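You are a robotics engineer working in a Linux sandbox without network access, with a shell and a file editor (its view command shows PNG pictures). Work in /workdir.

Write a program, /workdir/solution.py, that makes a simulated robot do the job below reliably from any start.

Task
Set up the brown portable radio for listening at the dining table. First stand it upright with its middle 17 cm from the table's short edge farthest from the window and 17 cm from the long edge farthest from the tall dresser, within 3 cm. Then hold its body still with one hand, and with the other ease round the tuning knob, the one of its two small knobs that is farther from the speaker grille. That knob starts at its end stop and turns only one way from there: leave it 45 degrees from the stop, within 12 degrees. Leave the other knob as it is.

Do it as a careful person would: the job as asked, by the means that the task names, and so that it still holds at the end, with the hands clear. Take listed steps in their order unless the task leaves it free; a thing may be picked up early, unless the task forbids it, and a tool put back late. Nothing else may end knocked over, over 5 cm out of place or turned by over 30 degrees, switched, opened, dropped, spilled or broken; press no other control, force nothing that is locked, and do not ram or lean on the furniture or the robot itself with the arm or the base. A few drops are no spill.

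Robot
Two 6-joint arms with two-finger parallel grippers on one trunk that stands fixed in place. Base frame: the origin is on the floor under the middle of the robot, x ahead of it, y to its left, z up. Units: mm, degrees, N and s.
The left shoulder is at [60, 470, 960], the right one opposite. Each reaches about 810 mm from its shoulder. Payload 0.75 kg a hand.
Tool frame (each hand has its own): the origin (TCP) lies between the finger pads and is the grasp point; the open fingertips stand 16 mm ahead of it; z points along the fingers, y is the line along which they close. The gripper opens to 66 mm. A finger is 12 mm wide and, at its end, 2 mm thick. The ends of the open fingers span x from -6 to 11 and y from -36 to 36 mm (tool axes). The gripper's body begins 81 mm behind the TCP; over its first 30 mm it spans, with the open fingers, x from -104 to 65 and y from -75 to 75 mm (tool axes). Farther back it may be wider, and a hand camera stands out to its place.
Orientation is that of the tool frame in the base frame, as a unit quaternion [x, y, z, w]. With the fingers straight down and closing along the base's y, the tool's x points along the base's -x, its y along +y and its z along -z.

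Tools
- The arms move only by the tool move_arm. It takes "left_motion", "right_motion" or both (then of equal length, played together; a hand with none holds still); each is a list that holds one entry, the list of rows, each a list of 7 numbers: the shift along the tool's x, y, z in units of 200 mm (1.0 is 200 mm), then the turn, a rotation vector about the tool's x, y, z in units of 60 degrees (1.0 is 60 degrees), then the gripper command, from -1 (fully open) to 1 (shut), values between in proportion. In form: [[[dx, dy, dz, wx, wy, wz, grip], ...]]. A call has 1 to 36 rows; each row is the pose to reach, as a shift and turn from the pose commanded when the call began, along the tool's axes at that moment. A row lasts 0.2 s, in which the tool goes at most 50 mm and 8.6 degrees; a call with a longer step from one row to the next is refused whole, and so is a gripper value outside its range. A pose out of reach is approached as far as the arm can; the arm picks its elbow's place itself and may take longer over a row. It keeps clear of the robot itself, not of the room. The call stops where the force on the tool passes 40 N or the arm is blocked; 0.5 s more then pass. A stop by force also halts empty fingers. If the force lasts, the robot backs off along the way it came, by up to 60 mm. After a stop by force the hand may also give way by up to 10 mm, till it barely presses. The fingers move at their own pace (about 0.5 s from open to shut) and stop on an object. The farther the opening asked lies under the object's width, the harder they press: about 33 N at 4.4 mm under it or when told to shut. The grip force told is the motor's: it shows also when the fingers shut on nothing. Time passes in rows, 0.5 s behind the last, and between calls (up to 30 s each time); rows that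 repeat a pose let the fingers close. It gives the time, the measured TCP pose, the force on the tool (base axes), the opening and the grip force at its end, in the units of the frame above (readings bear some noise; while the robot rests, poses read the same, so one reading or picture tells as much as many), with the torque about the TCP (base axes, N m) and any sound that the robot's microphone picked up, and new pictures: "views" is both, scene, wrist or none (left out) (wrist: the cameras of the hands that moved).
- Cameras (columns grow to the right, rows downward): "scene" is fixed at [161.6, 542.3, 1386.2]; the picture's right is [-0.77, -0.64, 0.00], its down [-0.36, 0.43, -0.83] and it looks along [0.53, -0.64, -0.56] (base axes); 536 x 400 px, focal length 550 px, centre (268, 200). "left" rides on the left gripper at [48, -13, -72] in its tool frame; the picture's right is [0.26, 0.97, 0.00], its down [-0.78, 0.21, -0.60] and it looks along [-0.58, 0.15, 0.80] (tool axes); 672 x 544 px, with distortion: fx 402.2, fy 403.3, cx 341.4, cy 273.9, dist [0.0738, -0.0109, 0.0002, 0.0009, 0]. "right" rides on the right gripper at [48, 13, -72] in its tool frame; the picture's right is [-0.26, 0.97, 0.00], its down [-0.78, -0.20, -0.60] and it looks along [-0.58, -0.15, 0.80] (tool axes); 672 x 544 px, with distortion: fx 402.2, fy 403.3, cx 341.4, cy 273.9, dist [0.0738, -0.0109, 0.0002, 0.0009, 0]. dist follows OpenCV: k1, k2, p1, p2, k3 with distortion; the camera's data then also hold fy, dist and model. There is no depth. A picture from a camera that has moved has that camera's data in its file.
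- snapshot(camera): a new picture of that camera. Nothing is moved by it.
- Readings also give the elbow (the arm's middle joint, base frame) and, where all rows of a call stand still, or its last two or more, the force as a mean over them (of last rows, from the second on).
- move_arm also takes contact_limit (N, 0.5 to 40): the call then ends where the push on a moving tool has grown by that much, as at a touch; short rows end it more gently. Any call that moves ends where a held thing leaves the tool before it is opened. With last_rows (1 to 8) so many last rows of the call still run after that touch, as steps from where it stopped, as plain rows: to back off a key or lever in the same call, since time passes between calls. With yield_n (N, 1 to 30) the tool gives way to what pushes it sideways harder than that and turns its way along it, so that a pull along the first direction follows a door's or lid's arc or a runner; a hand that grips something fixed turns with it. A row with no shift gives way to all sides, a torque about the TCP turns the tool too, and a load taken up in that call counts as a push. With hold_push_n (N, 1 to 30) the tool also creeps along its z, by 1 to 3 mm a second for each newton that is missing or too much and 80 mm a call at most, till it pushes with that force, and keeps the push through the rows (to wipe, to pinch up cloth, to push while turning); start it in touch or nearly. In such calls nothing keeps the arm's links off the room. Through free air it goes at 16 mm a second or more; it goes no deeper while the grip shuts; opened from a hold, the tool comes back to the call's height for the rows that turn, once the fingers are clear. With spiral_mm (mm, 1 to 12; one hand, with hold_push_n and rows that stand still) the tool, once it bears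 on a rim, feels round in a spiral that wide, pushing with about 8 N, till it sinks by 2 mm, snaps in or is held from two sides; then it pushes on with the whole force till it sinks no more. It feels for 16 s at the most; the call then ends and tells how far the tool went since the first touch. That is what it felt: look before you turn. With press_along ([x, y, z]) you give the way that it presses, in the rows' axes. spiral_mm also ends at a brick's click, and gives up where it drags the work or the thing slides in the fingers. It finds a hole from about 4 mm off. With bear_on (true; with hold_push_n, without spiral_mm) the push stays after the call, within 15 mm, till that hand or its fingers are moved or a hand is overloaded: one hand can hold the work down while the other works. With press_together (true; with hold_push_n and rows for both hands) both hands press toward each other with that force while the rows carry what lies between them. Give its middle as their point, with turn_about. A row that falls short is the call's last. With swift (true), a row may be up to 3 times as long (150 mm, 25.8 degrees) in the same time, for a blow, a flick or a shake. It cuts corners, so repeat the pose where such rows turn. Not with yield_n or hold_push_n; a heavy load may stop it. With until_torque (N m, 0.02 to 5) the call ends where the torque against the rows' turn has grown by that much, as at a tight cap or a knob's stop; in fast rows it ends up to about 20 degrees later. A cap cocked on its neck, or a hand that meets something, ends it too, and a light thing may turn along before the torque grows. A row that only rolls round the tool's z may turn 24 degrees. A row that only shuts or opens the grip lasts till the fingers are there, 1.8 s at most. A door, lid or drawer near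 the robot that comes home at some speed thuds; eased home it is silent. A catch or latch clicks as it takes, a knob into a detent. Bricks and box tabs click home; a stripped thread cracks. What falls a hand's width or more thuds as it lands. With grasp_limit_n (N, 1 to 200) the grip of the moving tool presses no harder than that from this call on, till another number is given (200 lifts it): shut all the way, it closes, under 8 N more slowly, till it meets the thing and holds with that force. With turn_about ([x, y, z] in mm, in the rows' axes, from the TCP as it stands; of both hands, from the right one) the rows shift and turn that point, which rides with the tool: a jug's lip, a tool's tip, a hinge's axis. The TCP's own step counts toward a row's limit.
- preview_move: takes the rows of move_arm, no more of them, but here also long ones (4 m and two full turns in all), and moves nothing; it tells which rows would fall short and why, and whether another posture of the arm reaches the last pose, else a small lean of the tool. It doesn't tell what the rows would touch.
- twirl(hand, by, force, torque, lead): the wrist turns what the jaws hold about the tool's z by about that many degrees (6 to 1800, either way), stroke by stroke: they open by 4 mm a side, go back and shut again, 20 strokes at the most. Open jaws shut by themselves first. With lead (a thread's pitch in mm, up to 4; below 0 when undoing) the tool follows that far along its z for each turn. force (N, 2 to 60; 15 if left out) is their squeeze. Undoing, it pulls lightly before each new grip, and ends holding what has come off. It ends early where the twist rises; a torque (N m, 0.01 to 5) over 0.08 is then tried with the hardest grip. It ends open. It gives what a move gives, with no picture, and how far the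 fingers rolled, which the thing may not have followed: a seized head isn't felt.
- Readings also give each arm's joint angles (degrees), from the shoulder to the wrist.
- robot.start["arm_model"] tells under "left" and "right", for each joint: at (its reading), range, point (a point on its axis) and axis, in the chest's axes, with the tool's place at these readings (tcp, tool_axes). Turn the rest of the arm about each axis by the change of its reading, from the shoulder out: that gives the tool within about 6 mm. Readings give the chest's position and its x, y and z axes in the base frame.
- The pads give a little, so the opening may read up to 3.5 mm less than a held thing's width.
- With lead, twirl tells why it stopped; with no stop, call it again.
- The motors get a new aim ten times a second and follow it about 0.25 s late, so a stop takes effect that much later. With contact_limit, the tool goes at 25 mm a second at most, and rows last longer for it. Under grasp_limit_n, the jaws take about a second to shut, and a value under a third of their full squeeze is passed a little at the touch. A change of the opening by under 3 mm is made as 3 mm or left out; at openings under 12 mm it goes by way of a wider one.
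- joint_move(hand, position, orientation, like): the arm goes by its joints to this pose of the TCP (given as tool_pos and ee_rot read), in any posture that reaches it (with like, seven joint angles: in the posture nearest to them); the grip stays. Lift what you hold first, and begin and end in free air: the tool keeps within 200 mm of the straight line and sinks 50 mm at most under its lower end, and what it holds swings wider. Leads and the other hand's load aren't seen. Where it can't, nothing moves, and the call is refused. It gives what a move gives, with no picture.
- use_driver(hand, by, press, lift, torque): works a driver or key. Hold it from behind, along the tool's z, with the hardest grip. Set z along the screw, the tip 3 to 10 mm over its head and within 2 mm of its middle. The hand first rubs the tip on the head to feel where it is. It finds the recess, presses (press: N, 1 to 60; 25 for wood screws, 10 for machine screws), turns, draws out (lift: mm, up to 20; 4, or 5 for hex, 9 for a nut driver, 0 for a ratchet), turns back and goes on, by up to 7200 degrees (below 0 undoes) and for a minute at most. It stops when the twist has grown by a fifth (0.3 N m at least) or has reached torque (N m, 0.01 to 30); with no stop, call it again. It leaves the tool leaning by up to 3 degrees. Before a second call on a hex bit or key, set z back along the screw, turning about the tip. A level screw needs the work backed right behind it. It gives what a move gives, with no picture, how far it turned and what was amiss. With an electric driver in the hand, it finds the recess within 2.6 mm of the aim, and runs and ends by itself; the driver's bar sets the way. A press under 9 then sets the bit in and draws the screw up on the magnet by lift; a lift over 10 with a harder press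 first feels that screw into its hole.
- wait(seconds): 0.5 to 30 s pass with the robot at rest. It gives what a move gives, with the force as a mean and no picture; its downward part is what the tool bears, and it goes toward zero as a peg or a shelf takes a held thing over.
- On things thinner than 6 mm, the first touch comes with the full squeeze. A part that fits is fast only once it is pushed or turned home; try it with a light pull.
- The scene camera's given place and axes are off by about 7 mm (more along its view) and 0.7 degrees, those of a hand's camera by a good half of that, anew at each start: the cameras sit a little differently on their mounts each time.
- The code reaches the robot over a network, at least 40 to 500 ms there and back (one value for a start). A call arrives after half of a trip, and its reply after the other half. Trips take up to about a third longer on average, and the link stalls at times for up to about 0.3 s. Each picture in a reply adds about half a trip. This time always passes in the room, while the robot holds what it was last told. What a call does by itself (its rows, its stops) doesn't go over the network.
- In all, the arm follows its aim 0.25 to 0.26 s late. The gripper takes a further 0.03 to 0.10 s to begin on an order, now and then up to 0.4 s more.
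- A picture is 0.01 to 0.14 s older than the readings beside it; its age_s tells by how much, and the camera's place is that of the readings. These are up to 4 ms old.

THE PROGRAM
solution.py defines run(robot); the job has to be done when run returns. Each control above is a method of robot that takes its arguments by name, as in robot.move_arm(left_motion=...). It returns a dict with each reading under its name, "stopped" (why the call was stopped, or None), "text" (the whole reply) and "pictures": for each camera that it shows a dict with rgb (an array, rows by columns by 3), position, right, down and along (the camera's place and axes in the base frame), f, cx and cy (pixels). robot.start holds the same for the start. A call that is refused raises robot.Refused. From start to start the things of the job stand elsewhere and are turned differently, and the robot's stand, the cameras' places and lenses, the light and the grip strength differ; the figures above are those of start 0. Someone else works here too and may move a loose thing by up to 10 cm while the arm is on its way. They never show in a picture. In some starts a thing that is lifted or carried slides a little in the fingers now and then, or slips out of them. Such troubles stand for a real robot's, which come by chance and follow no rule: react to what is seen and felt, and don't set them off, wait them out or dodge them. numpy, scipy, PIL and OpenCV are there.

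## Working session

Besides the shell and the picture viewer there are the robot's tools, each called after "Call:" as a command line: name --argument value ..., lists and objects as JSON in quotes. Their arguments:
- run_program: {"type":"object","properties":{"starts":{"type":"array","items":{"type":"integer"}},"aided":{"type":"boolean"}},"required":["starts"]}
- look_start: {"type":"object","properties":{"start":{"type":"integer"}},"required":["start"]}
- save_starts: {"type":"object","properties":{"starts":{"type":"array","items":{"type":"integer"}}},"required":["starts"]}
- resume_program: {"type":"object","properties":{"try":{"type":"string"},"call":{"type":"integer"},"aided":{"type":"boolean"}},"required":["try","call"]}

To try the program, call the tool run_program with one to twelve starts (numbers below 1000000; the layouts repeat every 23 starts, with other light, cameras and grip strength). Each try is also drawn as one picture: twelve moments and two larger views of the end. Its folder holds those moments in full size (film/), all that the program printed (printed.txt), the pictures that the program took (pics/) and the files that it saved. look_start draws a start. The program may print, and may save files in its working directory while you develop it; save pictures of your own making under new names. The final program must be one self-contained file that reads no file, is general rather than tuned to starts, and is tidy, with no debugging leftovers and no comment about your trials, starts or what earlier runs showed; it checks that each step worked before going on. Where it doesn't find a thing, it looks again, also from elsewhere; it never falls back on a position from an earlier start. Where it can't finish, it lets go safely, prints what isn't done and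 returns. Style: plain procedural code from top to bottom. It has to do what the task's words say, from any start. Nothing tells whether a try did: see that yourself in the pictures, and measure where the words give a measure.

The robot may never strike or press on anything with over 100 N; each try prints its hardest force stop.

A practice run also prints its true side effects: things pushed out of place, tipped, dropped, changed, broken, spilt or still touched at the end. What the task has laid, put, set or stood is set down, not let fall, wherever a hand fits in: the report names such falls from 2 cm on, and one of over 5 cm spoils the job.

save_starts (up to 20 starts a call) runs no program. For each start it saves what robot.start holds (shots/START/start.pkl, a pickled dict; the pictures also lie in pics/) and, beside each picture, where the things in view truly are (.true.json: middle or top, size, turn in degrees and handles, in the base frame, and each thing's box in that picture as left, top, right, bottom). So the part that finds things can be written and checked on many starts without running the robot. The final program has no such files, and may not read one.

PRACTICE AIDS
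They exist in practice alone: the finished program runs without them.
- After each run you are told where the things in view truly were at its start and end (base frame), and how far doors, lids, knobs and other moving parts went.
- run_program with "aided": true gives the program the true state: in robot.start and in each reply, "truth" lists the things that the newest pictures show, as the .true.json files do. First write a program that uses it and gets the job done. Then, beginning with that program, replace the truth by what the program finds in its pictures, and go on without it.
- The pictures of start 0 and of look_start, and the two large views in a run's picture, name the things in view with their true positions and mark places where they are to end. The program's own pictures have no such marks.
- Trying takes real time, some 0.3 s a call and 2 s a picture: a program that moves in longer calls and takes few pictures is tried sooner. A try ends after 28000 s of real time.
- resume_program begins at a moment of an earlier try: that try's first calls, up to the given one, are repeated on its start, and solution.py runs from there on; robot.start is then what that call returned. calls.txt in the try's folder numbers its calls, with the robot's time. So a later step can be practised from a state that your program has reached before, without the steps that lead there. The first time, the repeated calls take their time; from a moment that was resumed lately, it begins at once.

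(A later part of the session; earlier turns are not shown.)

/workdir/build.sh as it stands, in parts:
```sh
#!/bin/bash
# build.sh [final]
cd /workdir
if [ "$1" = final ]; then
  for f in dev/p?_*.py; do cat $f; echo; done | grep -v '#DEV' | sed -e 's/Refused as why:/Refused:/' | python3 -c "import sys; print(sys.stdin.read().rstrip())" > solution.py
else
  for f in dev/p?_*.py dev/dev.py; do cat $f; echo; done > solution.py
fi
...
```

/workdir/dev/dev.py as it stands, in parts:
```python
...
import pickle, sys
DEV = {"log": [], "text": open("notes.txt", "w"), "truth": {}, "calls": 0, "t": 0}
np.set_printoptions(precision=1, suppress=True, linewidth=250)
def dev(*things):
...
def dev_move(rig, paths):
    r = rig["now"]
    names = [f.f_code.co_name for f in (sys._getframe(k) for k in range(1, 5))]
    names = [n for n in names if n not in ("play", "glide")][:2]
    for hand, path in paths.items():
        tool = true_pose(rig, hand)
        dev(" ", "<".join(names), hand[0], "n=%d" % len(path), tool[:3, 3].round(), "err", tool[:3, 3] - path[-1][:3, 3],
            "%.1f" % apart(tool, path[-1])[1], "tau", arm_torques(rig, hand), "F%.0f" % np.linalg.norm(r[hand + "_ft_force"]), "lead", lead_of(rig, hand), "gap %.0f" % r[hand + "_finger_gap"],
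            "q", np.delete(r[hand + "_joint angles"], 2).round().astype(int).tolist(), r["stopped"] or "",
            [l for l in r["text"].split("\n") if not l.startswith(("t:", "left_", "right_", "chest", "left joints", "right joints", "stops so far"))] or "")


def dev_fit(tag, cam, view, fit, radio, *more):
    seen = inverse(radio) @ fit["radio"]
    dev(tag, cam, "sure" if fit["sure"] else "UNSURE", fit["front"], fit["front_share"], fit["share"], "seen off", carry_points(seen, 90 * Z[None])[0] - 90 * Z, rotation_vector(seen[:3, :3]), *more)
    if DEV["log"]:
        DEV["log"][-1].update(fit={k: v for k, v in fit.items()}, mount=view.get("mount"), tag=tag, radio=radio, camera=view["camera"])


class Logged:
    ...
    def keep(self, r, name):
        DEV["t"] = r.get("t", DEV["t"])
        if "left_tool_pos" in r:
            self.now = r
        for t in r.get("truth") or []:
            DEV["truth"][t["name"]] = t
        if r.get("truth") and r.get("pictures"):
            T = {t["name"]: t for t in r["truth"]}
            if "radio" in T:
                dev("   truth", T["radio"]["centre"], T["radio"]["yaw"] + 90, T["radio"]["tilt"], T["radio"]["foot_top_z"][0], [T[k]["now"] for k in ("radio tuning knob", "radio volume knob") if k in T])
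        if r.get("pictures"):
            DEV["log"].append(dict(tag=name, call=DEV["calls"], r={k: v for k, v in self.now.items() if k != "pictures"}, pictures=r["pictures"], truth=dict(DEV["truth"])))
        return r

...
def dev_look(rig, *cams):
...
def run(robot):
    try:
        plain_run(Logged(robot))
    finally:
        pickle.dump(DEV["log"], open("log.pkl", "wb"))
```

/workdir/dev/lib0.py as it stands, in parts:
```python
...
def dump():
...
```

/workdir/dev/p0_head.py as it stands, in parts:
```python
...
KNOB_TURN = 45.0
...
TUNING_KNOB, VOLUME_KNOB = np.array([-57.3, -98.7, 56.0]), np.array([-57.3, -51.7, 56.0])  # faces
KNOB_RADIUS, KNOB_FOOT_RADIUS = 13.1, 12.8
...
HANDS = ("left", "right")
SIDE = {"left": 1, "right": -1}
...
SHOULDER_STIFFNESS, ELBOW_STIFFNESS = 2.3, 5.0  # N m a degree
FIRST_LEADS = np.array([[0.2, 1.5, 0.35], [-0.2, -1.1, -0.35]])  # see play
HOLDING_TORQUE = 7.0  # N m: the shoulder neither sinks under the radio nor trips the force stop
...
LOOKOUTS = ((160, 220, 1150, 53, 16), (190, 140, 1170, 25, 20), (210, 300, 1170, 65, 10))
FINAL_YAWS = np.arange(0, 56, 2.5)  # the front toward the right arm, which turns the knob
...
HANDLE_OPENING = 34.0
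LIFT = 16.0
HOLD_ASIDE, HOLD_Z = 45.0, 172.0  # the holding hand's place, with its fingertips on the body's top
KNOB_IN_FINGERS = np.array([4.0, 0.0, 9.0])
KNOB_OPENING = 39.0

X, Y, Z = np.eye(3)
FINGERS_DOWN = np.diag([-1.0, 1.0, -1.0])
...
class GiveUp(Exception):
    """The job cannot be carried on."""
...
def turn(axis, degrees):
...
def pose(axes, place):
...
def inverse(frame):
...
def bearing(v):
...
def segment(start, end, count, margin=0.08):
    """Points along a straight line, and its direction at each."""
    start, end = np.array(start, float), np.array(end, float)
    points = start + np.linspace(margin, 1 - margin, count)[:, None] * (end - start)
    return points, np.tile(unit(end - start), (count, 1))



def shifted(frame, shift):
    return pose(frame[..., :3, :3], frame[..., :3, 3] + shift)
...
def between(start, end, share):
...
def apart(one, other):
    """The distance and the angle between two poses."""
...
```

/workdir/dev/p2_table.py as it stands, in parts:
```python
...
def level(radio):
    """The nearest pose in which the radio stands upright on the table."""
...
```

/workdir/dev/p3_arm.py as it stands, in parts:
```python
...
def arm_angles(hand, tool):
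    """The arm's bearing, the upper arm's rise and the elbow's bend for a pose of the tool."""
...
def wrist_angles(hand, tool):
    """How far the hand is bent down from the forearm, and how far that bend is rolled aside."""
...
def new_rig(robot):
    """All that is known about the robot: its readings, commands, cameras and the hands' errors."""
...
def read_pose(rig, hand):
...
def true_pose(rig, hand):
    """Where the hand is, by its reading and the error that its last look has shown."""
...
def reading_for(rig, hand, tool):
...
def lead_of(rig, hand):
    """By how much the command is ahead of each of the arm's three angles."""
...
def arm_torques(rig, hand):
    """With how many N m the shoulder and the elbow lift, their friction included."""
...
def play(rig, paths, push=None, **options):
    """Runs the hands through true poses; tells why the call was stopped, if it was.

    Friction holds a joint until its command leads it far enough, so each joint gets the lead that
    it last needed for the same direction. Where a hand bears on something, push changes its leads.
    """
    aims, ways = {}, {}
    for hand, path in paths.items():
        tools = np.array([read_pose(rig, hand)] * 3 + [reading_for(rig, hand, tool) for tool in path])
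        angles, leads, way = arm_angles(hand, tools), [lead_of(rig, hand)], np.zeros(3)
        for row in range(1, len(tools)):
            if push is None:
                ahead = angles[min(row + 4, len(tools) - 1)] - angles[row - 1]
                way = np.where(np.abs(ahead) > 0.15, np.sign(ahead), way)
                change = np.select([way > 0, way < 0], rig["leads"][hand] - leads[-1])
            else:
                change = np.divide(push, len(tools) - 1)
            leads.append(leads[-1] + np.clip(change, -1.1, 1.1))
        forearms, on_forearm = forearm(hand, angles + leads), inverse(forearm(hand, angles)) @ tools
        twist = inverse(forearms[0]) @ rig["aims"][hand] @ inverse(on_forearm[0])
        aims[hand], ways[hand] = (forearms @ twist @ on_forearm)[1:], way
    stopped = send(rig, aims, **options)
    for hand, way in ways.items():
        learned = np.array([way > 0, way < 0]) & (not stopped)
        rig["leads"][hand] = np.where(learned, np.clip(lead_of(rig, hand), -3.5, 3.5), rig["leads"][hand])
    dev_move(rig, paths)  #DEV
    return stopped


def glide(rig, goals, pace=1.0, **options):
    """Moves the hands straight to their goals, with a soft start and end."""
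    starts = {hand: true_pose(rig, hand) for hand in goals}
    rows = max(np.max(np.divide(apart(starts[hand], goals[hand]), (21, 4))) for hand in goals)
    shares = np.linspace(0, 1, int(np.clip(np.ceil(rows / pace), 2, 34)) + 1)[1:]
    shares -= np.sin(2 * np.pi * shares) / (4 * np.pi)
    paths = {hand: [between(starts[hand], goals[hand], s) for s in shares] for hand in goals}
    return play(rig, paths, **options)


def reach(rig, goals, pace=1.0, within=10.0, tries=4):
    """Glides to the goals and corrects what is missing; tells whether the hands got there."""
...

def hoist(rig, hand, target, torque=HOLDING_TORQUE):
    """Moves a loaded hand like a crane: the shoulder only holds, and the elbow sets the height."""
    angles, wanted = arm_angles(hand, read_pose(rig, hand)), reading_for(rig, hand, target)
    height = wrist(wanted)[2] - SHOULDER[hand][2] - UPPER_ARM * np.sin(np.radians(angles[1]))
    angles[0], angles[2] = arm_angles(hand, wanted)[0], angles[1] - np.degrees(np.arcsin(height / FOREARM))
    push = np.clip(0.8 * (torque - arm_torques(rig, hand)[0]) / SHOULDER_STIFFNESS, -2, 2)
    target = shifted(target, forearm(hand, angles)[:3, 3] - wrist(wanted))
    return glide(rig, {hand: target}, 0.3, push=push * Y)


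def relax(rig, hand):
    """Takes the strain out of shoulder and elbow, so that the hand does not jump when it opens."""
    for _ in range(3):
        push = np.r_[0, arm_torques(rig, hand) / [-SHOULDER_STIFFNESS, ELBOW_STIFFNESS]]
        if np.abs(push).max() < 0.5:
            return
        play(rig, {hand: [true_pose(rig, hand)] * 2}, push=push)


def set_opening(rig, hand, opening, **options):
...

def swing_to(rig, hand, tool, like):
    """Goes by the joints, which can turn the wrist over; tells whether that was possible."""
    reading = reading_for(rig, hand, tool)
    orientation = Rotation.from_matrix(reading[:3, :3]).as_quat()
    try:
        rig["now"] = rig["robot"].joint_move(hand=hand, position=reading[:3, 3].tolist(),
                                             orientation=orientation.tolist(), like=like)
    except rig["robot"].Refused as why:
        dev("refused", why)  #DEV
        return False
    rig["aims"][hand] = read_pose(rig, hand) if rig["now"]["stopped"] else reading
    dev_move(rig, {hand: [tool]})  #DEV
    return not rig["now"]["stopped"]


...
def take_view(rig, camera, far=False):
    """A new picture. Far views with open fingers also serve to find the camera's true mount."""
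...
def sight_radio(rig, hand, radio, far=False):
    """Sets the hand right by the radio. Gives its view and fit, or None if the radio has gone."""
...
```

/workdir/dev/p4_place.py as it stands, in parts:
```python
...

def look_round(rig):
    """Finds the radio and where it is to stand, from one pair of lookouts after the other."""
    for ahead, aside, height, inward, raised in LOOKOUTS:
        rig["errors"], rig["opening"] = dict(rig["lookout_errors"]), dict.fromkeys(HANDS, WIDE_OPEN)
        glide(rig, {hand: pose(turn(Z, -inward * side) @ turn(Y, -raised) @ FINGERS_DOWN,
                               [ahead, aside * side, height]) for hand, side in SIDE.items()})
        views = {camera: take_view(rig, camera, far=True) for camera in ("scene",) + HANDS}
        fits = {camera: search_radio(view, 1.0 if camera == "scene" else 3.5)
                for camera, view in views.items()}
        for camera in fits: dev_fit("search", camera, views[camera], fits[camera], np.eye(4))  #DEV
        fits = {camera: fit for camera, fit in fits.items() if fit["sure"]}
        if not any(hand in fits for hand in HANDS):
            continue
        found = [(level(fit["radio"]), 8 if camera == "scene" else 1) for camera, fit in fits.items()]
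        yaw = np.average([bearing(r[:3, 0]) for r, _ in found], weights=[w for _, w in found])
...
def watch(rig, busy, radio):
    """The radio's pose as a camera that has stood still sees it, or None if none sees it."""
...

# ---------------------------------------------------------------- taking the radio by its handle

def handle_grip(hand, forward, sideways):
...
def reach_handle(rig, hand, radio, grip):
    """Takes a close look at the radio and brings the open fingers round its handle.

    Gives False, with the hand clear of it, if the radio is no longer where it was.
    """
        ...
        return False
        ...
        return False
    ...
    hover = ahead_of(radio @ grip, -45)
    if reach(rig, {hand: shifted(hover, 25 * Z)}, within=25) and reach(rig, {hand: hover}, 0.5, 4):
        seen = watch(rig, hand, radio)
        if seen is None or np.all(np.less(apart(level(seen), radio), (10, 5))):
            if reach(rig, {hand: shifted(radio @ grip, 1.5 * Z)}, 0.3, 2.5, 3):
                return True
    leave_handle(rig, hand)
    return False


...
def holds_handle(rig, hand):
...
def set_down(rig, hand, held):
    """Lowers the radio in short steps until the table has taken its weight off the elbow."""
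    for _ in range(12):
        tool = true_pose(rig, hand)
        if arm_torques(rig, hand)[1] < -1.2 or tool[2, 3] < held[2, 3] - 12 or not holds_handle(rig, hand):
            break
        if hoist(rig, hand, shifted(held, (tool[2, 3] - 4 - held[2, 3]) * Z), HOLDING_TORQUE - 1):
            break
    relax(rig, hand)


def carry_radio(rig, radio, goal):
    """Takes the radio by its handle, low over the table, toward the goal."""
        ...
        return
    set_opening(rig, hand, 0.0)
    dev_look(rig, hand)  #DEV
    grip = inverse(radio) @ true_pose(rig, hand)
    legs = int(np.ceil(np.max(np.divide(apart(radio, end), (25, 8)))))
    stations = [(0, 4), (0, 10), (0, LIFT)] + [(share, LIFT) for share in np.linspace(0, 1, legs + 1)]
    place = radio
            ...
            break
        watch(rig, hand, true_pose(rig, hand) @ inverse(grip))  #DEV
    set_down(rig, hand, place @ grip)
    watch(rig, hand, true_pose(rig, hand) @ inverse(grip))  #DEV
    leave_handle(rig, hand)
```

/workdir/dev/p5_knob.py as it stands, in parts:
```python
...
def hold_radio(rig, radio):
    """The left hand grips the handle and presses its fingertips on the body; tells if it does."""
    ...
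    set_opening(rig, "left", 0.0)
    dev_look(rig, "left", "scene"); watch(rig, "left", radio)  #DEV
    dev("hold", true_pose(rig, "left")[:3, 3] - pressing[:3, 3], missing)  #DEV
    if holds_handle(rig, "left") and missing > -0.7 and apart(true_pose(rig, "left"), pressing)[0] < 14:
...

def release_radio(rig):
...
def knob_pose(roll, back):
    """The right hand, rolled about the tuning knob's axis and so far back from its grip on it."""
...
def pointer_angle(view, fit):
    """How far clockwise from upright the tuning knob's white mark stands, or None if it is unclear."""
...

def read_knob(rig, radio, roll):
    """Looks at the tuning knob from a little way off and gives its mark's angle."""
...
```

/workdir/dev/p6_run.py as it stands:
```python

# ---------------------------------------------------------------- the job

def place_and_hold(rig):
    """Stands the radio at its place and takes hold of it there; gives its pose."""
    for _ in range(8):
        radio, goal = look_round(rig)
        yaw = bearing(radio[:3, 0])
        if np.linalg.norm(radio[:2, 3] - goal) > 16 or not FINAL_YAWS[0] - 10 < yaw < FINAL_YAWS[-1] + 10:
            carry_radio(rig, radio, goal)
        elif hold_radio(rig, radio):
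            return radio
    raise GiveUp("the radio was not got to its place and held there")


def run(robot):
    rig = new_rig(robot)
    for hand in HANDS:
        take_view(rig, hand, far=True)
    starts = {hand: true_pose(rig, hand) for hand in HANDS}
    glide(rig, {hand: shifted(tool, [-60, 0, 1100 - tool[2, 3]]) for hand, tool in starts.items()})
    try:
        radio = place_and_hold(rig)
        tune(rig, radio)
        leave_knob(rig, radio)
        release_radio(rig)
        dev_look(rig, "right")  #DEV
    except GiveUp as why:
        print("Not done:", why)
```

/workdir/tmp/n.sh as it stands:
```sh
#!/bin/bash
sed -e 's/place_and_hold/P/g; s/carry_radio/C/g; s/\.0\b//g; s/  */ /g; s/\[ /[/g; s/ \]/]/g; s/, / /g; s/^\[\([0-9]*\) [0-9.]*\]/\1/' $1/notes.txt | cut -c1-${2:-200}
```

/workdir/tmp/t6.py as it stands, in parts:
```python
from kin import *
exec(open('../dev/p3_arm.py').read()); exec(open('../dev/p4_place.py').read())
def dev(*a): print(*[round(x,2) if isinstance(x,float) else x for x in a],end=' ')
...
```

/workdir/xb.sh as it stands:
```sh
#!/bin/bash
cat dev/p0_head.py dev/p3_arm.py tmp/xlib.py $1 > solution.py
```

```bash
cd /workdir && cp -r dev dev_v1 && python3 - <<'E'
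import re
def sub(f, a, b):
    s=open(f).read(); assert s.count(a)==1, (f, a, s.count(a)); open(f,'w').write(s.replace(a,b))
sub('dev/p0_head.py','FIRST_LEADS = np.array([[0.2, 1.5, 0.35], [-0.2, -1.1, -0.35]])','FIRST_LEADS = np.array([[0.2, 2.0, 0.5], [-0.2, -0.7, -0.4]])')
sub('dev/p0_head.py','LIFT = 16.0','LIFT = 19.0')
sub('dev/p0_head.py','(count, 1))\n\n\n\ndef shifted','(count, 1))\n\n\ndef shifted')
f='dev/p3_arm.py'
sub(f,'''        learned = np.array([way > 0, way < 0]) & (not stopped)
''','''        reaching_out = arm_angles(hand, read_pose(rig, hand))[1] < 85
        dev_lead(rig, hand, way, paths[hand])  #DEV
        learned = np.array([way > 0, way < 0]) & (reaching_out and not stopped)
''')
sub(f,'''    shares = np.linspace(0, 1, int(np.clip(np.ceil(rows / pace), 2, 34)) + 1)[1:]
    shares -= np.sin(2 * np.pi * shares) / (4 * np.pi)
    paths = {hand: [between(starts[hand], goals[hand], s) for s in shares] for hand in goals}
    return play(rig, paths, **options)
''','''    shares = np.linspace(0, 1, max(int(np.ceil(rows / pace)), 2) + 1)[1:]
    shares -= np.sin(2 * np.pi * shares) / (4 * np.pi)
    for part in np.array_split(shares, len(shares) // 34 + 1):
        paths = {hand: [between(starts[hand], goals[hand], share) for share in part] for hand in goals}
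        stopped = play(rig, paths, push)
        if stopped:
            return stopped
    return None
''')
sub(f,'def glide(rig, goals, pace=1.0, **options):','def glide(rig, goals, pace=1.0, push=None):')
sub(f,'''def hoist(rig, hand, target, torque=HOLDING_TORQUE):
    """Moves a loaded hand like a crane: the shoulder only holds, and the elbow sets the height."""
''','''def hoist(rig, hand, target, torque=HOLDING_TORQUE, give=0.0):
    """Moves a loaded hand like a crane: the shoulder only holds, and the elbow sets the height.

    With give, the arm lets that share of a push from the side swing it round.
    """
''')
sub(f,'''    push = np.clip(0.8 * (torque - arm_torques(rig, hand)[0]) / SHOULDER_STIFFNESS, -2, 2)
''','''    lift = np.clip(0.8 * (torque - arm_torques(rig, hand)[0]) / SHOULDER_STIFFNESS, -2, 2)
''')
sub(f,'push=push * Y)','push=[-give * lead_of(rig, hand)[0], lift, 0])')
sub(f,'''    """Takes the strain out of shoulder and elbow, so that the hand does not jump when it opens."""
    for _ in range(3):
        push = np.r_[0, arm_torques(rig, hand) / [-SHOULDER_STIFFNESS, ELBOW_STIFFNESS]]
''','''    """Takes the strain out of the arm, so that the hand does not jump when it opens."""
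    for _ in range(4):
        push = np.r_[-lead_of(rig, hand)[0], arm_torques(rig, hand) / [-SHOULDER_STIFFNESS, ELBOW_STIFFNESS]]
''')
sub(f,'''def swing_to(rig, hand, tool, like):
    """Goes by the joints, which can turn the wrist over; tells whether that was possible."""
    reading = reading_for(rig, hand, tool)
''','''def swing_to(rig, hand, tool, turned_over):
    """Goes by the joints, with the wrist turned over or not; tells whether that was possible."""
    reading = reading_for(rig, hand, tool)
    (swing, rise, elbow), (bend, roll) = arm_angles(hand, reading), wrist_angles(hand, reading)
    if turned_over:
        bend, roll = -bend, roll % 360 - 180
    like = np.array([-SIDE[hand] * swing, 90 - rise, 0, elbow, roll, bend, -roll]).tolist()
    dev("like", np.array(like))  #DEV
''')
f='dev/p4_place.py'
sub(f,'''def look_round(rig):
    """Finds the radio and where it is to stand, from one pair of lookouts after the other."""
    for ahead, aside, height, inward, raised in LOOKOUTS:
''','''def lookout_pose(hand, lookout):
    ahead, aside, height, inward, raised = lookout
    axes = turn(Z, -inward * SIDE[hand]) @ turn(Y, -raised) @ FINGERS_DOWN
    return pose(axes, [ahead, aside * SIDE[hand], height])


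def look_round(rig):
    """Finds the radio and where it is to stand, from one pair of lookouts after the other."""
    for lookout in 2 * LOOKOUTS:
''')
sub(f,'''        glide(rig, {hand: pose(turn(Z, -inward * side) @ turn(Y, -raised) @ FINGERS_DOWN,
                               [ahead, aside * side, height]) for hand, side in SIDE.items()})
''','''        glide(rig, {hand: lookout_pose(hand, lookout) for hand in HANDS})
''')
sub(f,'''# ---------------------------------------------------------------- taking the radio by its handle
''','''def has_moved(rig, busy, radio):
    seen = watch(rig, busy, radio)
    return seen is not None and np.any(np.greater(apart(level(seen), radio), (10, 5)))


# ---------------------------------------------------------------- taking the radio by its handle
''')
sub(f,'''    if reach(rig, {hand: shifted(hover, 25 * Z)}, within=25) and reach(rig, {hand: hover}, 0.5, 4):
        seen = watch(rig, hand, radio)
        if seen is None or np.all(np.less(apart(level(seen), radio), (10, 5))):
            if reach(rig, {hand: shifted(radio @ grip, 1.5 * Z)}, 0.3, 2.5, 3):
                return True
''','''    if (reach(rig, {hand: shifted(hover, 25 * Z)}, within=25) and reach(rig, {hand: hover}, 0.5, 4)
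            and not has_moved(rig, hand, radio)
            and reach(rig, {hand: shifted(radio @ grip, 1.5 * Z)}, 0.3, 2.5, 3)
            and not has_moved(rig, hand, radio)):
        return True
''')
sub(f,'''    for _ in range(12):
        tool = true_pose(rig, hand)
        if arm_torques(rig, hand)[1] < -1.2 or tool[2, 3] < held[2, 3] - 12 or not holds_handle(rig, hand):
            break
        if hoist(rig, hand, shifted(held, (tool[2, 3] - 4 - held[2, 3]) * Z), HOLDING_TORQUE - 1):
            break
''','''    for _ in range(16):
        place, elbow = true_pose(rig, hand)[:3, 3], arm_torques(rig, hand)[1]
        above = place[2] - held[2, 3]
        if elbow < (-1.2 if above < 5 else -3.0) or above < -12 or not holds_handle(rig, hand):
            break
        torque = np.clip(1.2 * elbow + 3.6, 0, HOLDING_TORQUE - 1)
        if hoist(rig, hand, pose(held[:3, :3], place - 4 * Z), torque, 0.8):
            break
''')
sub(f,'''    dev_look(rig, hand)  #DEV
    grip = inverse''','''    grip = inverse''')
sub(f,'''        watch(rig, hand, true_pose(rig, hand) @ inverse(grip))  #DEV
    set_down(rig, hand, place @ grip)
    watch(rig, hand, true_pose(rig, hand) @ inverse(grip))  #DEV
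''','''        if height == LIFT and (share in (0, 1) or abs(share - 0.5) < 0.51 / legs): watch(rig, hand, true_pose(rig, hand) @ inverse(grip))  #DEV
    set_down(rig, hand, place @ grip)
    dev_look(rig, "scene")  #DEV
''')
sub(f,'[(0, 4), (0, 10), (0, LIFT)] + [(share, LIFT)','[(0, 4), (0, 10), (0, LIFT - 3)] + [(share, LIFT)')
f='dev/p5_knob.py'
s=open(f).read()
s=s[:s.index('def read_knob')]+'''def read_knob(rig, radio):
    """Looks at the tuning knob from a little way off and gives its mark's angle, or None."""
    for back in (65, 85, 50):
        reach(rig, {"right": radio @ knob_pose(0, back)}, 0.6, 6, 3)
        seen = sight_radio(rig, "right", radio)
        angle = pointer_angle(*seen) if seen else None
        if angle is not None:
            return angle
    return None


def come_before_knob(rig, radio):
    """Brings the right hand before the radio with its wrist turned over, which the knob needs."""
    for back, above in ((130, 220), (100, 200), (130, 110)):
        if swing_to(rig, "right", radio @ shifted(knob_pose(0, back), above * Z), True):
            break
    else:
        return False
    for back, above in ((130, 100), (130, 60), (100, 60)):
        if glide(rig, {"right": radio @ shifted(knob_pose(0, back), above * Z)}):
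            break
        if sight_radio(rig, "right", radio, far=True):
            return True
    return False


def twist_knob(rig, radio, by):
    """Pinches the tuning knob, eases it round by that much and lets it go; tells if it had it."""
    rig["opening"]["right"], pinched = KNOB_OPENING, False
    for back in (45, 30):
        reach(rig, {"right": radio @ knob_pose(-by / 2, back)}, 0.5, 2.5, 4)
        sight_radio(rig, "right", radio)
    if reach(rig, {"right": radio @ knob_pose(-by / 2, 0)}, 0.25, 2, 3):
        dev_look(rig, "right")  #DEV
        pinched = abs(set_opening(rig, "right", 0.0) - 2 * KNOB_RADIUS) < 6
        if pinched:
            axis = radio @ pose(np.eye(3), TUNING_KNOB)
            pinch = inverse(axis) @ true_pose(rig, "right")
            rolls = np.linspace(0, by, int(abs(by) / 2) + 2)[1:]
            play(rig, {"right": axis @ pose(turn(X, rolls), np.zeros(3)) @ pinch}, until_torque=KNOB_TORQUE)
            dev_look(rig, "right", "scene")  #DEV
        set_opening(rig, "right", KNOB_OPENING)
    glide(rig, {"right": shifted(true_pose(rig, "right"), -35 * radio[:3, 0])}, 0.3)
    return pinched


def tune(rig, radio, knob):
    """Turns the tuning knob away from its stop; tells whether its mark shows the whole turn.

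    knob keeps the mark's angle at the stop and the way that the knob turns, clockwise at first.
    """
    pinched = False
    for attempts_left in range(5, -1, -1):
        angle = read_knob(rig, radio)
        if angle is None:
            return False
        turned = (angle - knob.setdefault("stop", angle) + 180) % 360 - 180
        dev("turned", turned)  #DEV
        if pinched and abs(turned) < 5:
            knob["way"] = -knob["way"]
        missing = knob["way"] * KNOB_TURN - turned
        if abs(missing) < 5 or not attempts_left or not holds_handle(rig, "left"):
            return abs(missing) < 8
        pinched = twist_knob(rig, radio, np.clip(missing, -50, 50))


def leave_knob(rig, radio):
    """Takes the right hand back to its lookout, with its wrist as it was."""
    if rig["now"]["right_joint angles"][5] < 0:
        glide(rig, {"right": radio @ shifted(knob_pose(0, 130), 60 * Z)}, 0.6)
        glide(rig, {"right": radio @ shifted(knob_pose(0, 130), 220 * Z)})
        swing_to(rig, "right", lookout_pose("right", LOOKOUTS[0]), False)
'''
s=s.replace('''    dev_look(rig, "left", "scene"); watch(rig, "left", radio)  #DEV\n''','''    dev_look(rig, "scene")  #DEV\n''')
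open(f,'w').write(s)
sub('dev/p0_head.py','KNOB_OPENING = 39.0\n','KNOB_OPENING = 39.0\nKNOB_TORQUE = 0.6  # N m: more than this is taken for the stop\n')
open('dev/p6_run.py','w').write('''
# ---------------------------------------------------------------- the job

def do_job(rig):
    """Looks and does the next step, until the radio stands at its place with its knob turned."""
    knob, tuned = {"way": 1}, False
    for _ in range(14):
        radio, goal = look_round(rig)
        miss, yaw = np.linalg.norm(radio[:2, 3] - goal), bearing(radio[:3, 0])
        if tuned and miss < 24:
            return miss
        if miss > 16 or not FINAL_YAWS[0] - 10 < yaw < FINAL_YAWS[-1] + 10:
            carry_radio(rig, radio, goal)
        elif hold_radio(rig, radio):
            tuned = come_before_knob(rig, radio) and tune(rig, radio, knob)
            leave_knob(rig, radio)
            release_radio(rig)
    raise GiveUp("the radio is %.0f mm from its place, and its tuning knob is %s"
                 % (miss, "turned" if tuned else "not set"))


def run(robot):
    rig = new_rig(robot)
    for hand in HANDS:
        take_view(rig, hand, far=True)
    starts = {hand: true_pose(rig, hand) for hand in HANDS}
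    try:
        glide(rig, {hand: shifted(tool, [-60, 0, 1100 - tool[2, 3]]) for hand, tool in starts.items()})
        miss = do_job(rig)
        print("Done: the radio stands %.0f mm from its place, with its tuning knob turned." % miss)
    except (GiveUp, robot.Refused) as why:
        print("Not done:", why)
''')
f='dev/dev.py'
sub(f,'def dev_fit(','''def dev_lead(rig, hand, way, path):
    got = arm_angles(hand, read_pose(rig, hand))
    DEV["leads"].append(dict(call=DEV["calls"], hand=hand, way=way, got=got, want=arm_angles(hand, reading_for(rig, hand, path[-1])),
                             first=arm_angles(hand, reading_for(rig, hand, path[0])), lead=lead_of(rig, hand), n=len(path), tau=arm_torques(rig, hand), gap=rig["now"][hand + "_finger_gap"]))


def dev_fit(''')
sub(f,'"calls": 0,','"leads": [], "calls": 0,')
sub(f,'''pickle.dump(DEV["log"], open("log.pkl", "wb"))''','''pickle.dump(DEV["log"], open("log.pkl", "wb"))
        pickle.dump(DEV["leads"], open("leads.pkl", "wb"))''')
sub(f,'names = [f.f_code.co_name for f in (sys._getframe(k) for k in range(1, 5))]','names = [f.f_code.co_name for f in (sys._getframe(k) for k in range(1, 5)) if f.f_code.co_name != "dev_move"]')
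sub(f,'''T["radio"]["foot_top_z"][0], [''','''T["radio"]["foot_top_z"][0], T["radio"]["handles"][0], [''')
sub('build.sh',"sed -e 's/Refused as why:/Refused:/'","sed -e 's/\"robot\"\\].Refused as why:/\"robot\"].Refused:/'")
E
./build.sh; df -h /workdir | tail -1; du -sh runs; nproc
```

```text
1125 solution.py
/dev/vda        252G  2.2G   79G   3% /
664M	runs
2
```

Call:
run_program --starts '[15,6,12,11,17,0,1,10]' --aided true

```text
start 15: the program ran to its end; ended at 309 s after 199 calls; force stops 0; side effects: none; picture: runs/014_start15/film.png
truly, at the start (base frame, mm): radio middle [567.0, 22.0, 856.0], turned -90.0 degrees; radio tuning knob middle [516.0, -77.0, 816.0], turned to 0.0 degrees (shut 0.0, open 270.0); radio volume knob middle [516.0, -30.0, 816.0], turned to 0.0 degrees (shut 0.0, open 270.0)
truly, at the end (base frame, mm): radio middle [455.0, -140.0, 856.0], turned -72.0 degrees; dining table top [1061.0, 71.0, 760.0], turned -135.0 degrees; radio tuning knob middle [437.0, -250.0, 816.0], turned to 45.3 degrees (shut 0.0, open 270.0); radio volume knob middle [422.0, -205.0, 816.0], turned to 0.0 degrees (shut 0.0, open 270.0)
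truly, parts that move: radio tuning knob turns from 0 (shut) to 270 (open) degrees: 0 at the start, 0 to 45.3 on the way, 45.3 at the end; radio volume knob turns from 0 (shut) to 270 (open) degrees: 0 at the start, 0 to 0 on the way, 0 at the end
Done: the radio stands 5 mm from its place, with its tuning knob turned.

start 6: the program ran to its end; ended at 226 s after 130 calls; force stops 0; side effects: none; picture: runs/014_start6/film.png
truly, at the start (base frame, mm): radio middle [455.0, 110.0, 856.0], turned -90.0 degrees; dining table top [1061.0, 212.0, 760.0], turned -135.0 degrees; radio tuning knob middle [404.0, 11.0, 816.0], turned to 0.0 degrees (shut 0.0, open 270.0); radio volume knob middle [404.0, 58.0, 816.0], turned to 0.0 degrees (shut 0.0, open 270.0)
truly, at the end (base frame, mm): radio middle [460.0, -6.0, 856.0], turned -65.0 degrees; radio tuning knob middle [456.0, -117.0, 816.0], turned to 45.0 degrees (shut 0.0, open 270.0)
truly, parts that move: radio tuning knob turns from 0 (shut) to 270 (open) degrees: 0 at the start, 0 to 45 on the way, 45 at the end; radio volume knob turns from 0 (shut) to 270 (open) degrees: 0 at the start, 0 to 0 on the way, 0 at the end
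Done: the radio stands 9 mm from its place, with its tuning knob turned.

start 12: the program ran to its end; ended at 188 s after 112 calls; force stops 0; side effects: none; picture: runs/014_start12/film.png
truly, at the start (base frame, mm): radio middle [537.0, -1.0, 856.0], turned -90.0 degrees; radio tuning knob middle [485.0, -100.0, 816.0], turned to 0.0 degrees (shut 0.0, open 270.0); radio volume knob middle [485.0, -53.0, 816.0], turned to 0.0 degrees (shut 0.0, open 270.0)
truly, at the end (base frame, mm): radio middle [462.0, -77.0, 856.0], turned -72.0 degrees; radio tuning knob middle [445.0, -187.0, 816.0], turned to 45.3 degrees (shut 0.0, open 270.0); radio volume knob middle [430.0, -142.0, 816.0], turned to 0.0 degrees (shut 0.0, open 270.0)
truly, parts that move: radio tuning knob turns from 0 (shut) to 270 (open) degrees: 0 at the start, 0 to 45.3 on the way, 45.3 at the end; radio volume knob turns from 0 (shut) to 270 (open) degrees: 0 at the start, 0 to 0 on the way, 0 at the end
Done: the radio stands 13 mm from its place, with its tuning knob turned.

start 11: the program ran to its end; ended at 202 s after 126 calls; force stops 0; side effects: none; picture: runs/014_start11/film.png
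truly, at the start (base frame, mm): radio middle [581.0, -3.0, 856.0], turned -90.0 degrees; radio tuning knob middle [529.0, -102.0, 816.0], turned to 0.0 degrees (shut 0.0, open 270.0); radio volume knob middle [529.0, -55.0, 816.0], turned to 0.0 degrees (shut 0.0, open 270.0)
truly, at the end (base frame, mm): radio middle [484.0, 39.0, 856.0], turned -55.0 degrees; radio tuning knob middle [499.0, -71.0, 816.0], turned to 43.4 degrees (shut 0.0, open 270.0)
truly, parts that move: radio tuning knob turns from 0 (shut) to 270 (open) degrees: 0 at the start, 0 to 43.4 on the way, 43.4 at the end; radio volume knob turns from 0 (shut) to 270 (open) degrees: 0 at the start, 0 to 0 on the way, 0 at the end
Done: the radio stands 5 mm from its place, with its tuning knob turned.

start 17: the program ran to its end; ended at 134 s after 89 calls; force stops 0; side effects: none; picture: runs/014_start17/film.png
truly, at the start (base frame, mm): radio middle [523.0, 28.0, 856.0], turned -90.0 degrees; dining table top [1131.0, 354.0, 760.0], turned -135.0 degrees; radio tuning knob middle [471.0, -70.0, 816.0], turned to 0.0 degrees (shut 0.0, open 270.0); radio volume knob middle [471.0, -24.0, 816.0], turned to 0.0 degrees (shut 0.0, open 270.0)
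truly, at the end (base frame, mm): radio middle [528.0, 146.0, 856.0], turned -52.0 degrees; radio tuning knob middle [549.0, 37.0, 816.0], turned to 46.7 degrees (shut 0.0, open 270.0)
truly, parts that move: radio tuning knob turns from 0 (shut) to 270 (open) degrees: 0 at the start, 0 to 46.7 on the way, 46.7 at the end; radio volume knob turns from 0 (shut) to 270 (open) degrees: 0 at the start, 0 to 0 on the way, 0 at the end
Done: the radio stands 6 mm from its place, with its tuning knob turned.

start 0: the program ran to its end; ended at 156 s after 106 calls; force stops 0; side effects: none; picture: runs/014_start0/film.png
truly, at the start (base frame, mm): radio middle [600.0, 59.0, 856.0], turned -90.0 degrees; dining table top [1096.0, 318.0, 760.0], turned -135.0 degrees; radio tuning knob middle [548.0, -40.0, 816.0], turned to 0.0 degrees (shut 0.0, open 270.0); radio volume knob middle [548.0, 7.0, 816.0], turned to 0.0 degrees (shut 0.0, open 270.0)
truly, at the end (base frame, mm): radio middle [499.0, 110.0, 856.0], turned -37.0 degrees; radio tuning knob middle [547.0, 9.0, 816.0], turned to 44.6 degrees (shut 0.0, open 270.0)
truly, parts that move: radio tuning knob turns from 0 (shut) to 270 (open) degrees: 0 at the start, 0 to 44.6 on the way, 44.6 at the end; radio volume knob turns from 0 (shut) to 270 (open) degrees: 0 at the start, 0 to 0 on the way, 0 at the end
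Done: the radio stands 9 mm from its place, with its tuning knob turned.

start 1: the program ran to its end; ended at 207 s after 139 calls; force stops 0; side effects: none; picture: runs/014_start1/film.png
truly, at the start (base frame, mm): radio middle [523.0, -64.0, 856.0], turned -90.0 degrees; dining table top [1061.0, 283.0, 760.0], turned -135.0 degrees; radio tuning knob middle [472.0, -163.0, 816.0], turned to 0.0 degrees (shut 0.0, open 270.0); radio volume knob middle [472.0, -116.0, 816.0], turned to 0.0 degrees (shut 0.0, open 270.0)
truly, at the end (base frame, mm): radio middle [469.0, 80.0, 856.0], turned -83.0 degrees; radio tuning knob middle [430.0, -24.0, 816.0], turned to 44.4 degrees (shut 0.0, open 270.0)
truly, parts that move: radio tuning knob turns from 0 (shut) to 270 (open) degrees: 0 at the start, 0 to 44.4 on the way, 44.4 at the end; radio volume knob turns from 0 (shut) to 270 (open) degrees: 0 at the start, 0 to 0 on the way, 0 at the end
Done: the radio stands 17 mm from its place, with its tuning knob turned.

start 10: the program ran to its end; ended at 170 s after 97 calls; force stops 0; side effects: none; picture: runs/014_start10/film.png
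truly, at the start (base frame, mm): radio middle [600.0, 216.0, 856.0], turned -90.0 degrees; dining table top [1061.0, 283.0, 760.0], turned -135.0 degrees; radio tuning knob middle [549.0, 118.0, 816.0], turned to 0.0 degrees (shut 0.0, open 270.0); radio volume knob middle [549.0, 164.0, 816.0], turned to 0.0 degrees (shut 0.0, open 270.0); cordless phone middle [728.0, -91.0, 773.0], turned -95.0 degrees
truly, at the end (base frame, mm): radio middle [451.0, 70.0, 856.0], turned -72.0 degrees; dining table top [1061.0, 283.0, 760.0], turned -135.0 degrees; radio tuning knob middle [434.0, -40.0, 816.0], turned to 46.1 degrees (shut 0.0, open 270.0)
truly, parts that move: radio tuning knob turns from 0 (shut) to 270 (open) degrees: 0 at the start, 0 to 46.1 on the way, 46.1 at the end; radio volume knob turns from 0 (shut) to 270 (open) degrees: 0 at the start, 0 to 0 on the way, 0 at the end
Done: the radio stands 5 mm from its place, with its tuning knob turned.
```

```bash
cd /workdir && for s in 15 6 12 11 17 0 1 10; do echo "== $s"; tmp/n.sh runs/014_start$s 130 | grep 'survey\|plan\|UNSURE\|no corner\|refused\|turned\|^[0-9]* hold' | cut -c1-110; done
```

```text
== 15
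7 survey [572.4 16.3] -0.55 goal [457.6 -142.6] corner yaw -45.26 off [114.8 158.9]
7 plan 88.89 left [55 10] [517.6 -62.6] -20.00
45 survey [516.2 -70.1] -20.78 goal [452.5 -146.7] corner yaw -45.22 off [63.7 76.6]
45 plan 25.54 right [0 35] [452.5 -146.7] 32.50
68 watch left UNSURE 37 0.43 0.32 seen off [-10.8 310.4 -28.7] [0.2 0.6 -19.]
86 search left UNSURE 43 0.37 0.34 seen off [280.7 109. 756.9] [0.8 -0.8 9.7]
86 no corner
90 search left UNSURE 41 0.35 0.34 seen off [634.9 -203.1 748.6] [1.3 -0.2 35.5]
90 survey [449.3 -131.7] 32.48 goal [455.6 -147.4] corner yaw -45.47 off [-6.2 15.7]
90 plan 8.94 right [5 -5] [455.6 -147.4] 20.00
109 search left UNSURE 38 0.33 0.32 seen off [282.2 111.7 757.7] [0.9 -0.8 9.1]
109 no corner
113 search left UNSURE 37 0.31 0.33 seen off [638.9 -204.2 742.6] [2.4 -0.7 34.7]
113 survey [451.5 -128.2] 31.42 goal [454.6 -147.9] corner yaw -44.46 off [-3.1 19.6]
113 plan 12.04 right [10 -10] [454.6 -147.9] 17.50
150 survey [455.5 -142.1] 18.10 goal [457. -138.3] corner yaw -45.00 off [-1.5 -3.8]
162 hold_radio l n=6 [446. -116. 931.] err [-1. -0.1 -0.5] 0.6 tau [-2.7 1.6] F28 lead [-0.2 0.1 -1.1] gap 17 
163 hold_radio<do_job l n=3 [446. -117. 926.] err [0.2 -1. -5.6] 0.3 tau [-5.1 -3.2] F11 lead [-0.2 -0.7 -0.2]
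164 hold_radio<do_job l n=3 [447. -118. 926.] err [1.1 -0.4 -0.2] 0.2 tau [-7. -2.2] F17 lead [-0.2 -1.1 0.1] 
166 hold [-2.4 -3. -6.1] -0.20
171 turned 0.00
185 turned 46.59
199 survey [457.1 -143.5] 18.49 goal [458.8 -139.1] corner yaw -44.68 off [-1.8 -4.4]
== 6
7 search scene UNSURE 35 0.27 0.33 seen off [421.2 -19.6 766.4] [-0.2 -0.3 -55.8]
7 survey [443.8 119.2] -0.09 goal [445. 9.1] corner yaw -45.58 off [-1.2 110.1]
7 plan 74.14 right [50 35] [505. 69.1] -10.00
25 watch left UNSURE 71 0.61 0.54 seen off [23.7 -4.7 -19.5] [0.5 -0.7 -3.2]
46 search scene UNSURE 31 0.36 0.29 seen off [318.6 204.3 758.6] [0.1 -0.1 -45.8]
46 survey [510.9 82.7] -4.46 goal [444.8 9.8] corner yaw -45.46 off [66.1 72.9]
46 plan 18.42 left [15 25] [444.8 9.8] 25.00
83 search scene UNSURE 37 0.29 0.24 seen off [482.3 -85.5 751.4] [0.1 0.3 -51.6]
83 survey [450.3 6.2] 25.36 goal [446.1 15.7] corner yaw -44.86 off [4.3 -9.5]
94 hold_radio l n=5 [434. 40. 934.] err [0.3 -0.7 2.3] 0.3 tau [-2.8 0.8] F19 lead [0. -0.1 0.4] gap 17 q [47 
95 hold_radio<do_job l n=3 [435. 39. 929.] err [0.1 -0.3 -5.1] 0.3 tau [-6.3 -3.1] F11 lead [-0. -1.1 1.] gap 
96 hold_radio<do_job l n=3 [435. 39. 929.] err [0. 0.1 0.1] 0 tau [-7. -1.9] F18 lead [-0. -1.5 0.9] gap 17 q 
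98 hold [0.2 -1.3 -2.7] 0.02
103 turned 0.00
117 turned 47.93
130 search scene UNSURE 76 0.59 0.55 seen off [454.6 -1.7 755.1] [-0.2 1.1 25.1]
130 survey [449.6 6.4] 25.31 goal [446.6 15.2] corner yaw -44.88 off [3. -8.8]
== 12
7 search scene UNSURE 22 0.17 0.17 seen off [534.5 -303.9 758.2] [0.1 0.1 -1.]
7 survey [523.7 -6.9] -1.91 goal [437.9 -71.7] corner yaw -46.85 off [85.7 64.8]
7 plan 36.93 left [30 35] [437.9 -71.7] 15.00
30 search scene UNSURE 56 0.44 0.51 seen off [538.1 -28.8 750.5] [0.1 0.5 -3.8]
30 survey [529.3 -15.8] -4.53 goal [440.9 -70.2] corner yaw -46.72 off [88.4 54.3]
30 plan 41.62 left [35 35] [440.9 -70.2] 20.00
67 survey [456. -78.1] 18.99 goal [447.2 -68.3] corner yaw -44.33 off [8.8 -9.8]
77 hold_radio l n=5 [444. -48. 932.] err [-1.6 -0.3 -0.2] 0.1 tau [-2.4 1.9] F23 lead [-0. -1. -0.7] gap 17 q 
78 hold_radio<do_job l n=3 [444. -49. 932.] err [0.2 -0.5 -0.2] 0.2 tau [-7.9 -3.3] F15 lead [0. -2.4 0.3] gap
80 hold [0.1 -0.7 -0.3] -0.05
85 turned 0.00
99 turned 46.50
112 survey [460.7 -81.9] 19.43 goal [453.3 -70.7] corner yaw -43.85 off [7.4 -11.1]
== 11
7 survey [587.1 37.3] 0.30 goal [494.7 76.4] corner yaw -44.60 off [92.4 -39.1]
7 plan 57.55 left [55 15] [494.7 76.4] 37.50
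24 survey [586.7 21.] 0.79 goal [493.7 62.9] corner yaw -43.90 off [93.1 -41.9]
24 plan 67.62 left [50 25] [493.7 62.9] 47.50
39 survey [586.4 15.9] 1.00 goal [492.3 55.9] corner yaw -44.84 off [94. -40.]
39 plan 67.59 left [60 20] [492.3 55.9] 37.50
79 survey [490.9 55.2] 36.21 goal [496.9 53.8] corner yaw -43.46 off [-6. 1.4]
90 hold_radio l n=5 [470. 86. 935.] err [1.5 -0.2 3.] 0.3 tau [-2.8 -0.6] F8 lead [0.3 -0.6 0.2] gap 17 q [41 
91 hold_radio<do_job l n=3 [470. 85. 933.] err [-0.5 -0.4 -1.9] 0.2 tau [-7.8 -2.3] F18 lead [0.3 -1.8 0.5] ga
93 hold [0.3 -1.2 1.2] -0.12
98 turned 0.00
112 turned 43.08
126 survey [491.3 51.3] 36.09 goal [496.6 50.4] corner yaw -42.99 off [-5.3 0.8]
== 17
7 survey [523.4 19.1] -0.67 goal [525.5 136.5] corner yaw -45.02 off [-2.1 -117.5]
7 plan 49.66 left [50 5] [525.5 136.5] 37.50
46 search scene UNSURE 39 0.30 0.38 seen off [762.9 7.7 752.7] [0.1 0.5 28.]
46 survey [529.1 138.3] 38.51 goal [524.3 133.7] corner yaw -44.19 off [4.8 4.6]
55 hold_radio l n=4 [505. 168. 932.] err [-0.5 0.4 -0.3] 0.3 tau [-3. -1.8] F6 lead [-0.2 -0.4 0.6] gap 17 q [
56 hold_radio<do_job l n=3 [506. 168. 930.] err [0.7 -0.3 -1.3] 0.3 tau [-8. -2.4] F18 lead [-0.2 -1.7 0.7] ga
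58 hold [-1. -1. -1.5] -0.08
63 turned 0.00
77 turned 47.98
89 search scene UNSURE 41 0.39 0.40 seen off [764.7 -0.3 762.8] [-0.2 -0. -14.1]
89 survey [529.3 137.] 38.11 goal [524.6 133.1] corner yaw -44.41 off [4.8 3.9]
== 0
7 survey [588.7 60.9] 0.54 goal [476.4 111.1] corner yaw -44.48 off [112.4 -50.2]
7 plan 57.69 left [50 20] [476.4 111.1] 52.50
51 search scene UNSURE 46 0.36 0.31 seen off [715.2 -236.1 755.2] [0.2 0.1 -23.4]
51 search left UNSURE 41 0.47 0.44 seen off [651.6 115.1 751.5] [3.9 -2.8 52.6]
51 no corner
55 search scene UNSURE 47 0.37 0.32 seen off [654.5 -182.8 764.1] [0. -0.2 -59.3]
55 survey [483.7 108.] 52.87 goal [475.8 105.7] corner yaw -44.01 off [7.9 2.4]
64 hold_radio l n=4 [452. 131. 935.] err [-1.9 0.4 2.6] 0 tau [-2.3 -2.2] F8 lead [-0.1 -0.8 0.4] gap 17 q [39
65 hold_radio<do_job l n=3 [452. 131. 928.] err [0.1 -0.1 -7.] 0.5 tau [-6.1 -0.6] F18 lead [-0.1 -1.5 0.4] ga
66 hold_radio<do_job l n=3 [452. 131. 928.] err [0.2 -0.1 -0.1] 0.1 tau [-8.7 -5.5] F19 lead [-0.1 -2.1 1.1] g
68 hold [-1.9 -0.1 -4.5] -0.10
73 turned 0.00
89 turned 46.25
102 search scene UNSURE 47 0.37 0.32 seen off [703.9 -223.6 757.] [-0.1 0.2 -32.7]
102 search left UNSURE 42 0.45 0.43 seen off [616.4 133.6 766.6] [0.3 -1.4 49.9]
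102 no corner
106 search scene UNSURE 51 0.40 0.34 seen off [663.5 -201.7 752.6] [0.1 0.3 -60.1]
106 survey [485.4 108.2] 53.90 goal [476.9 104.9] corner yaw -43.96 off [8.4 3.4]
== 1
7 survey [533.7 -58.] -0.07 goal [464.4 82.7] corner yaw -45.94 off [69.3 -140.6]
7 plan 60.36 right [55 -5] [464.4 82.7] 40.00
34 survey [516.1 12.3] 17.42 goal [462.4 82.9] corner yaw -46.31 off [53.7 -70.5]
34 plan 48.53 right [55 0] [462.4 82.9] 37.50
59 survey [478.6 61.3] 32.15 goal [461.1 81.8] corner yaw -45.03 off [17.6 -20.6]
59 plan 24.50 left [0 35] [461.1 81.8] 7.50
95 survey [474.3 90.] 7.29 goal [459.5 84.] corner yaw -45.05 off [14.8 6.]
105 hold_radio l n=3 [467. 125. 931.] err [-2.1 -2.7 -1.3] 0.6 tau [-3.2 -0.9] F8 lead [-0.4 -0.8 0.2] gap 17 
106 hold_radio<do_job l n=3 [467. 124. 929.] err [-0.2 -0.6 -1.3] 0.3 tau [-8. -4.9] F17 lead [-0.3 -2.2 0.3] 
108 hold [-2.2 -3.8 -2.1] 0.05
113 turned 0.00
127 turned 46.59
139 survey [474.8 90.8] 7.13 goal [458.4 85.1] corner yaw -45.60 off [16.4 5.7]
== 10
7 survey [614. 232.4] 1.06 goal [472.2 81.6] corner yaw -43.10 off [141.8 150.8]
7 plan 20.84 left [30 10] [472.2 81.6] 20.00
53 search scene UNSURE 37 0.32 0.28 seen off [341.3 346.3 757.8] [0.1 0.1 -11.]
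53 survey [464.8 82.5] 19.75 goal [469.7 84.8] corner yaw -43.67 off [-4.9 -2.3]
62 hold_radio l n=4 [450. 118. 930.] err [-2.2 -0.3 -1.9] 0.7 tau [-3.4 0.6] F15 lead [0.2 -0.3 0.4] gap 17 q 
63 hold_radio<do_job l n=3 [451. 117. 928.] err [0.9 -1. -1.7] 0.4 tau [-6.7 -3.7] F14 lead [0.1 -1.6 1.] gap 
65 hold [-2. -2. -3.] -0.14
70 turned 0.00
85 turned 47.50
97 search scene UNSURE 37 0.32 0.28 seen off [341.4 345.4 757.7] [0. 0.1 -10.9]
97 survey [466. 82.3] 19.88 goal [469.5 85.7] corner yaw -43.71 off [-3.5 -3.4]
```

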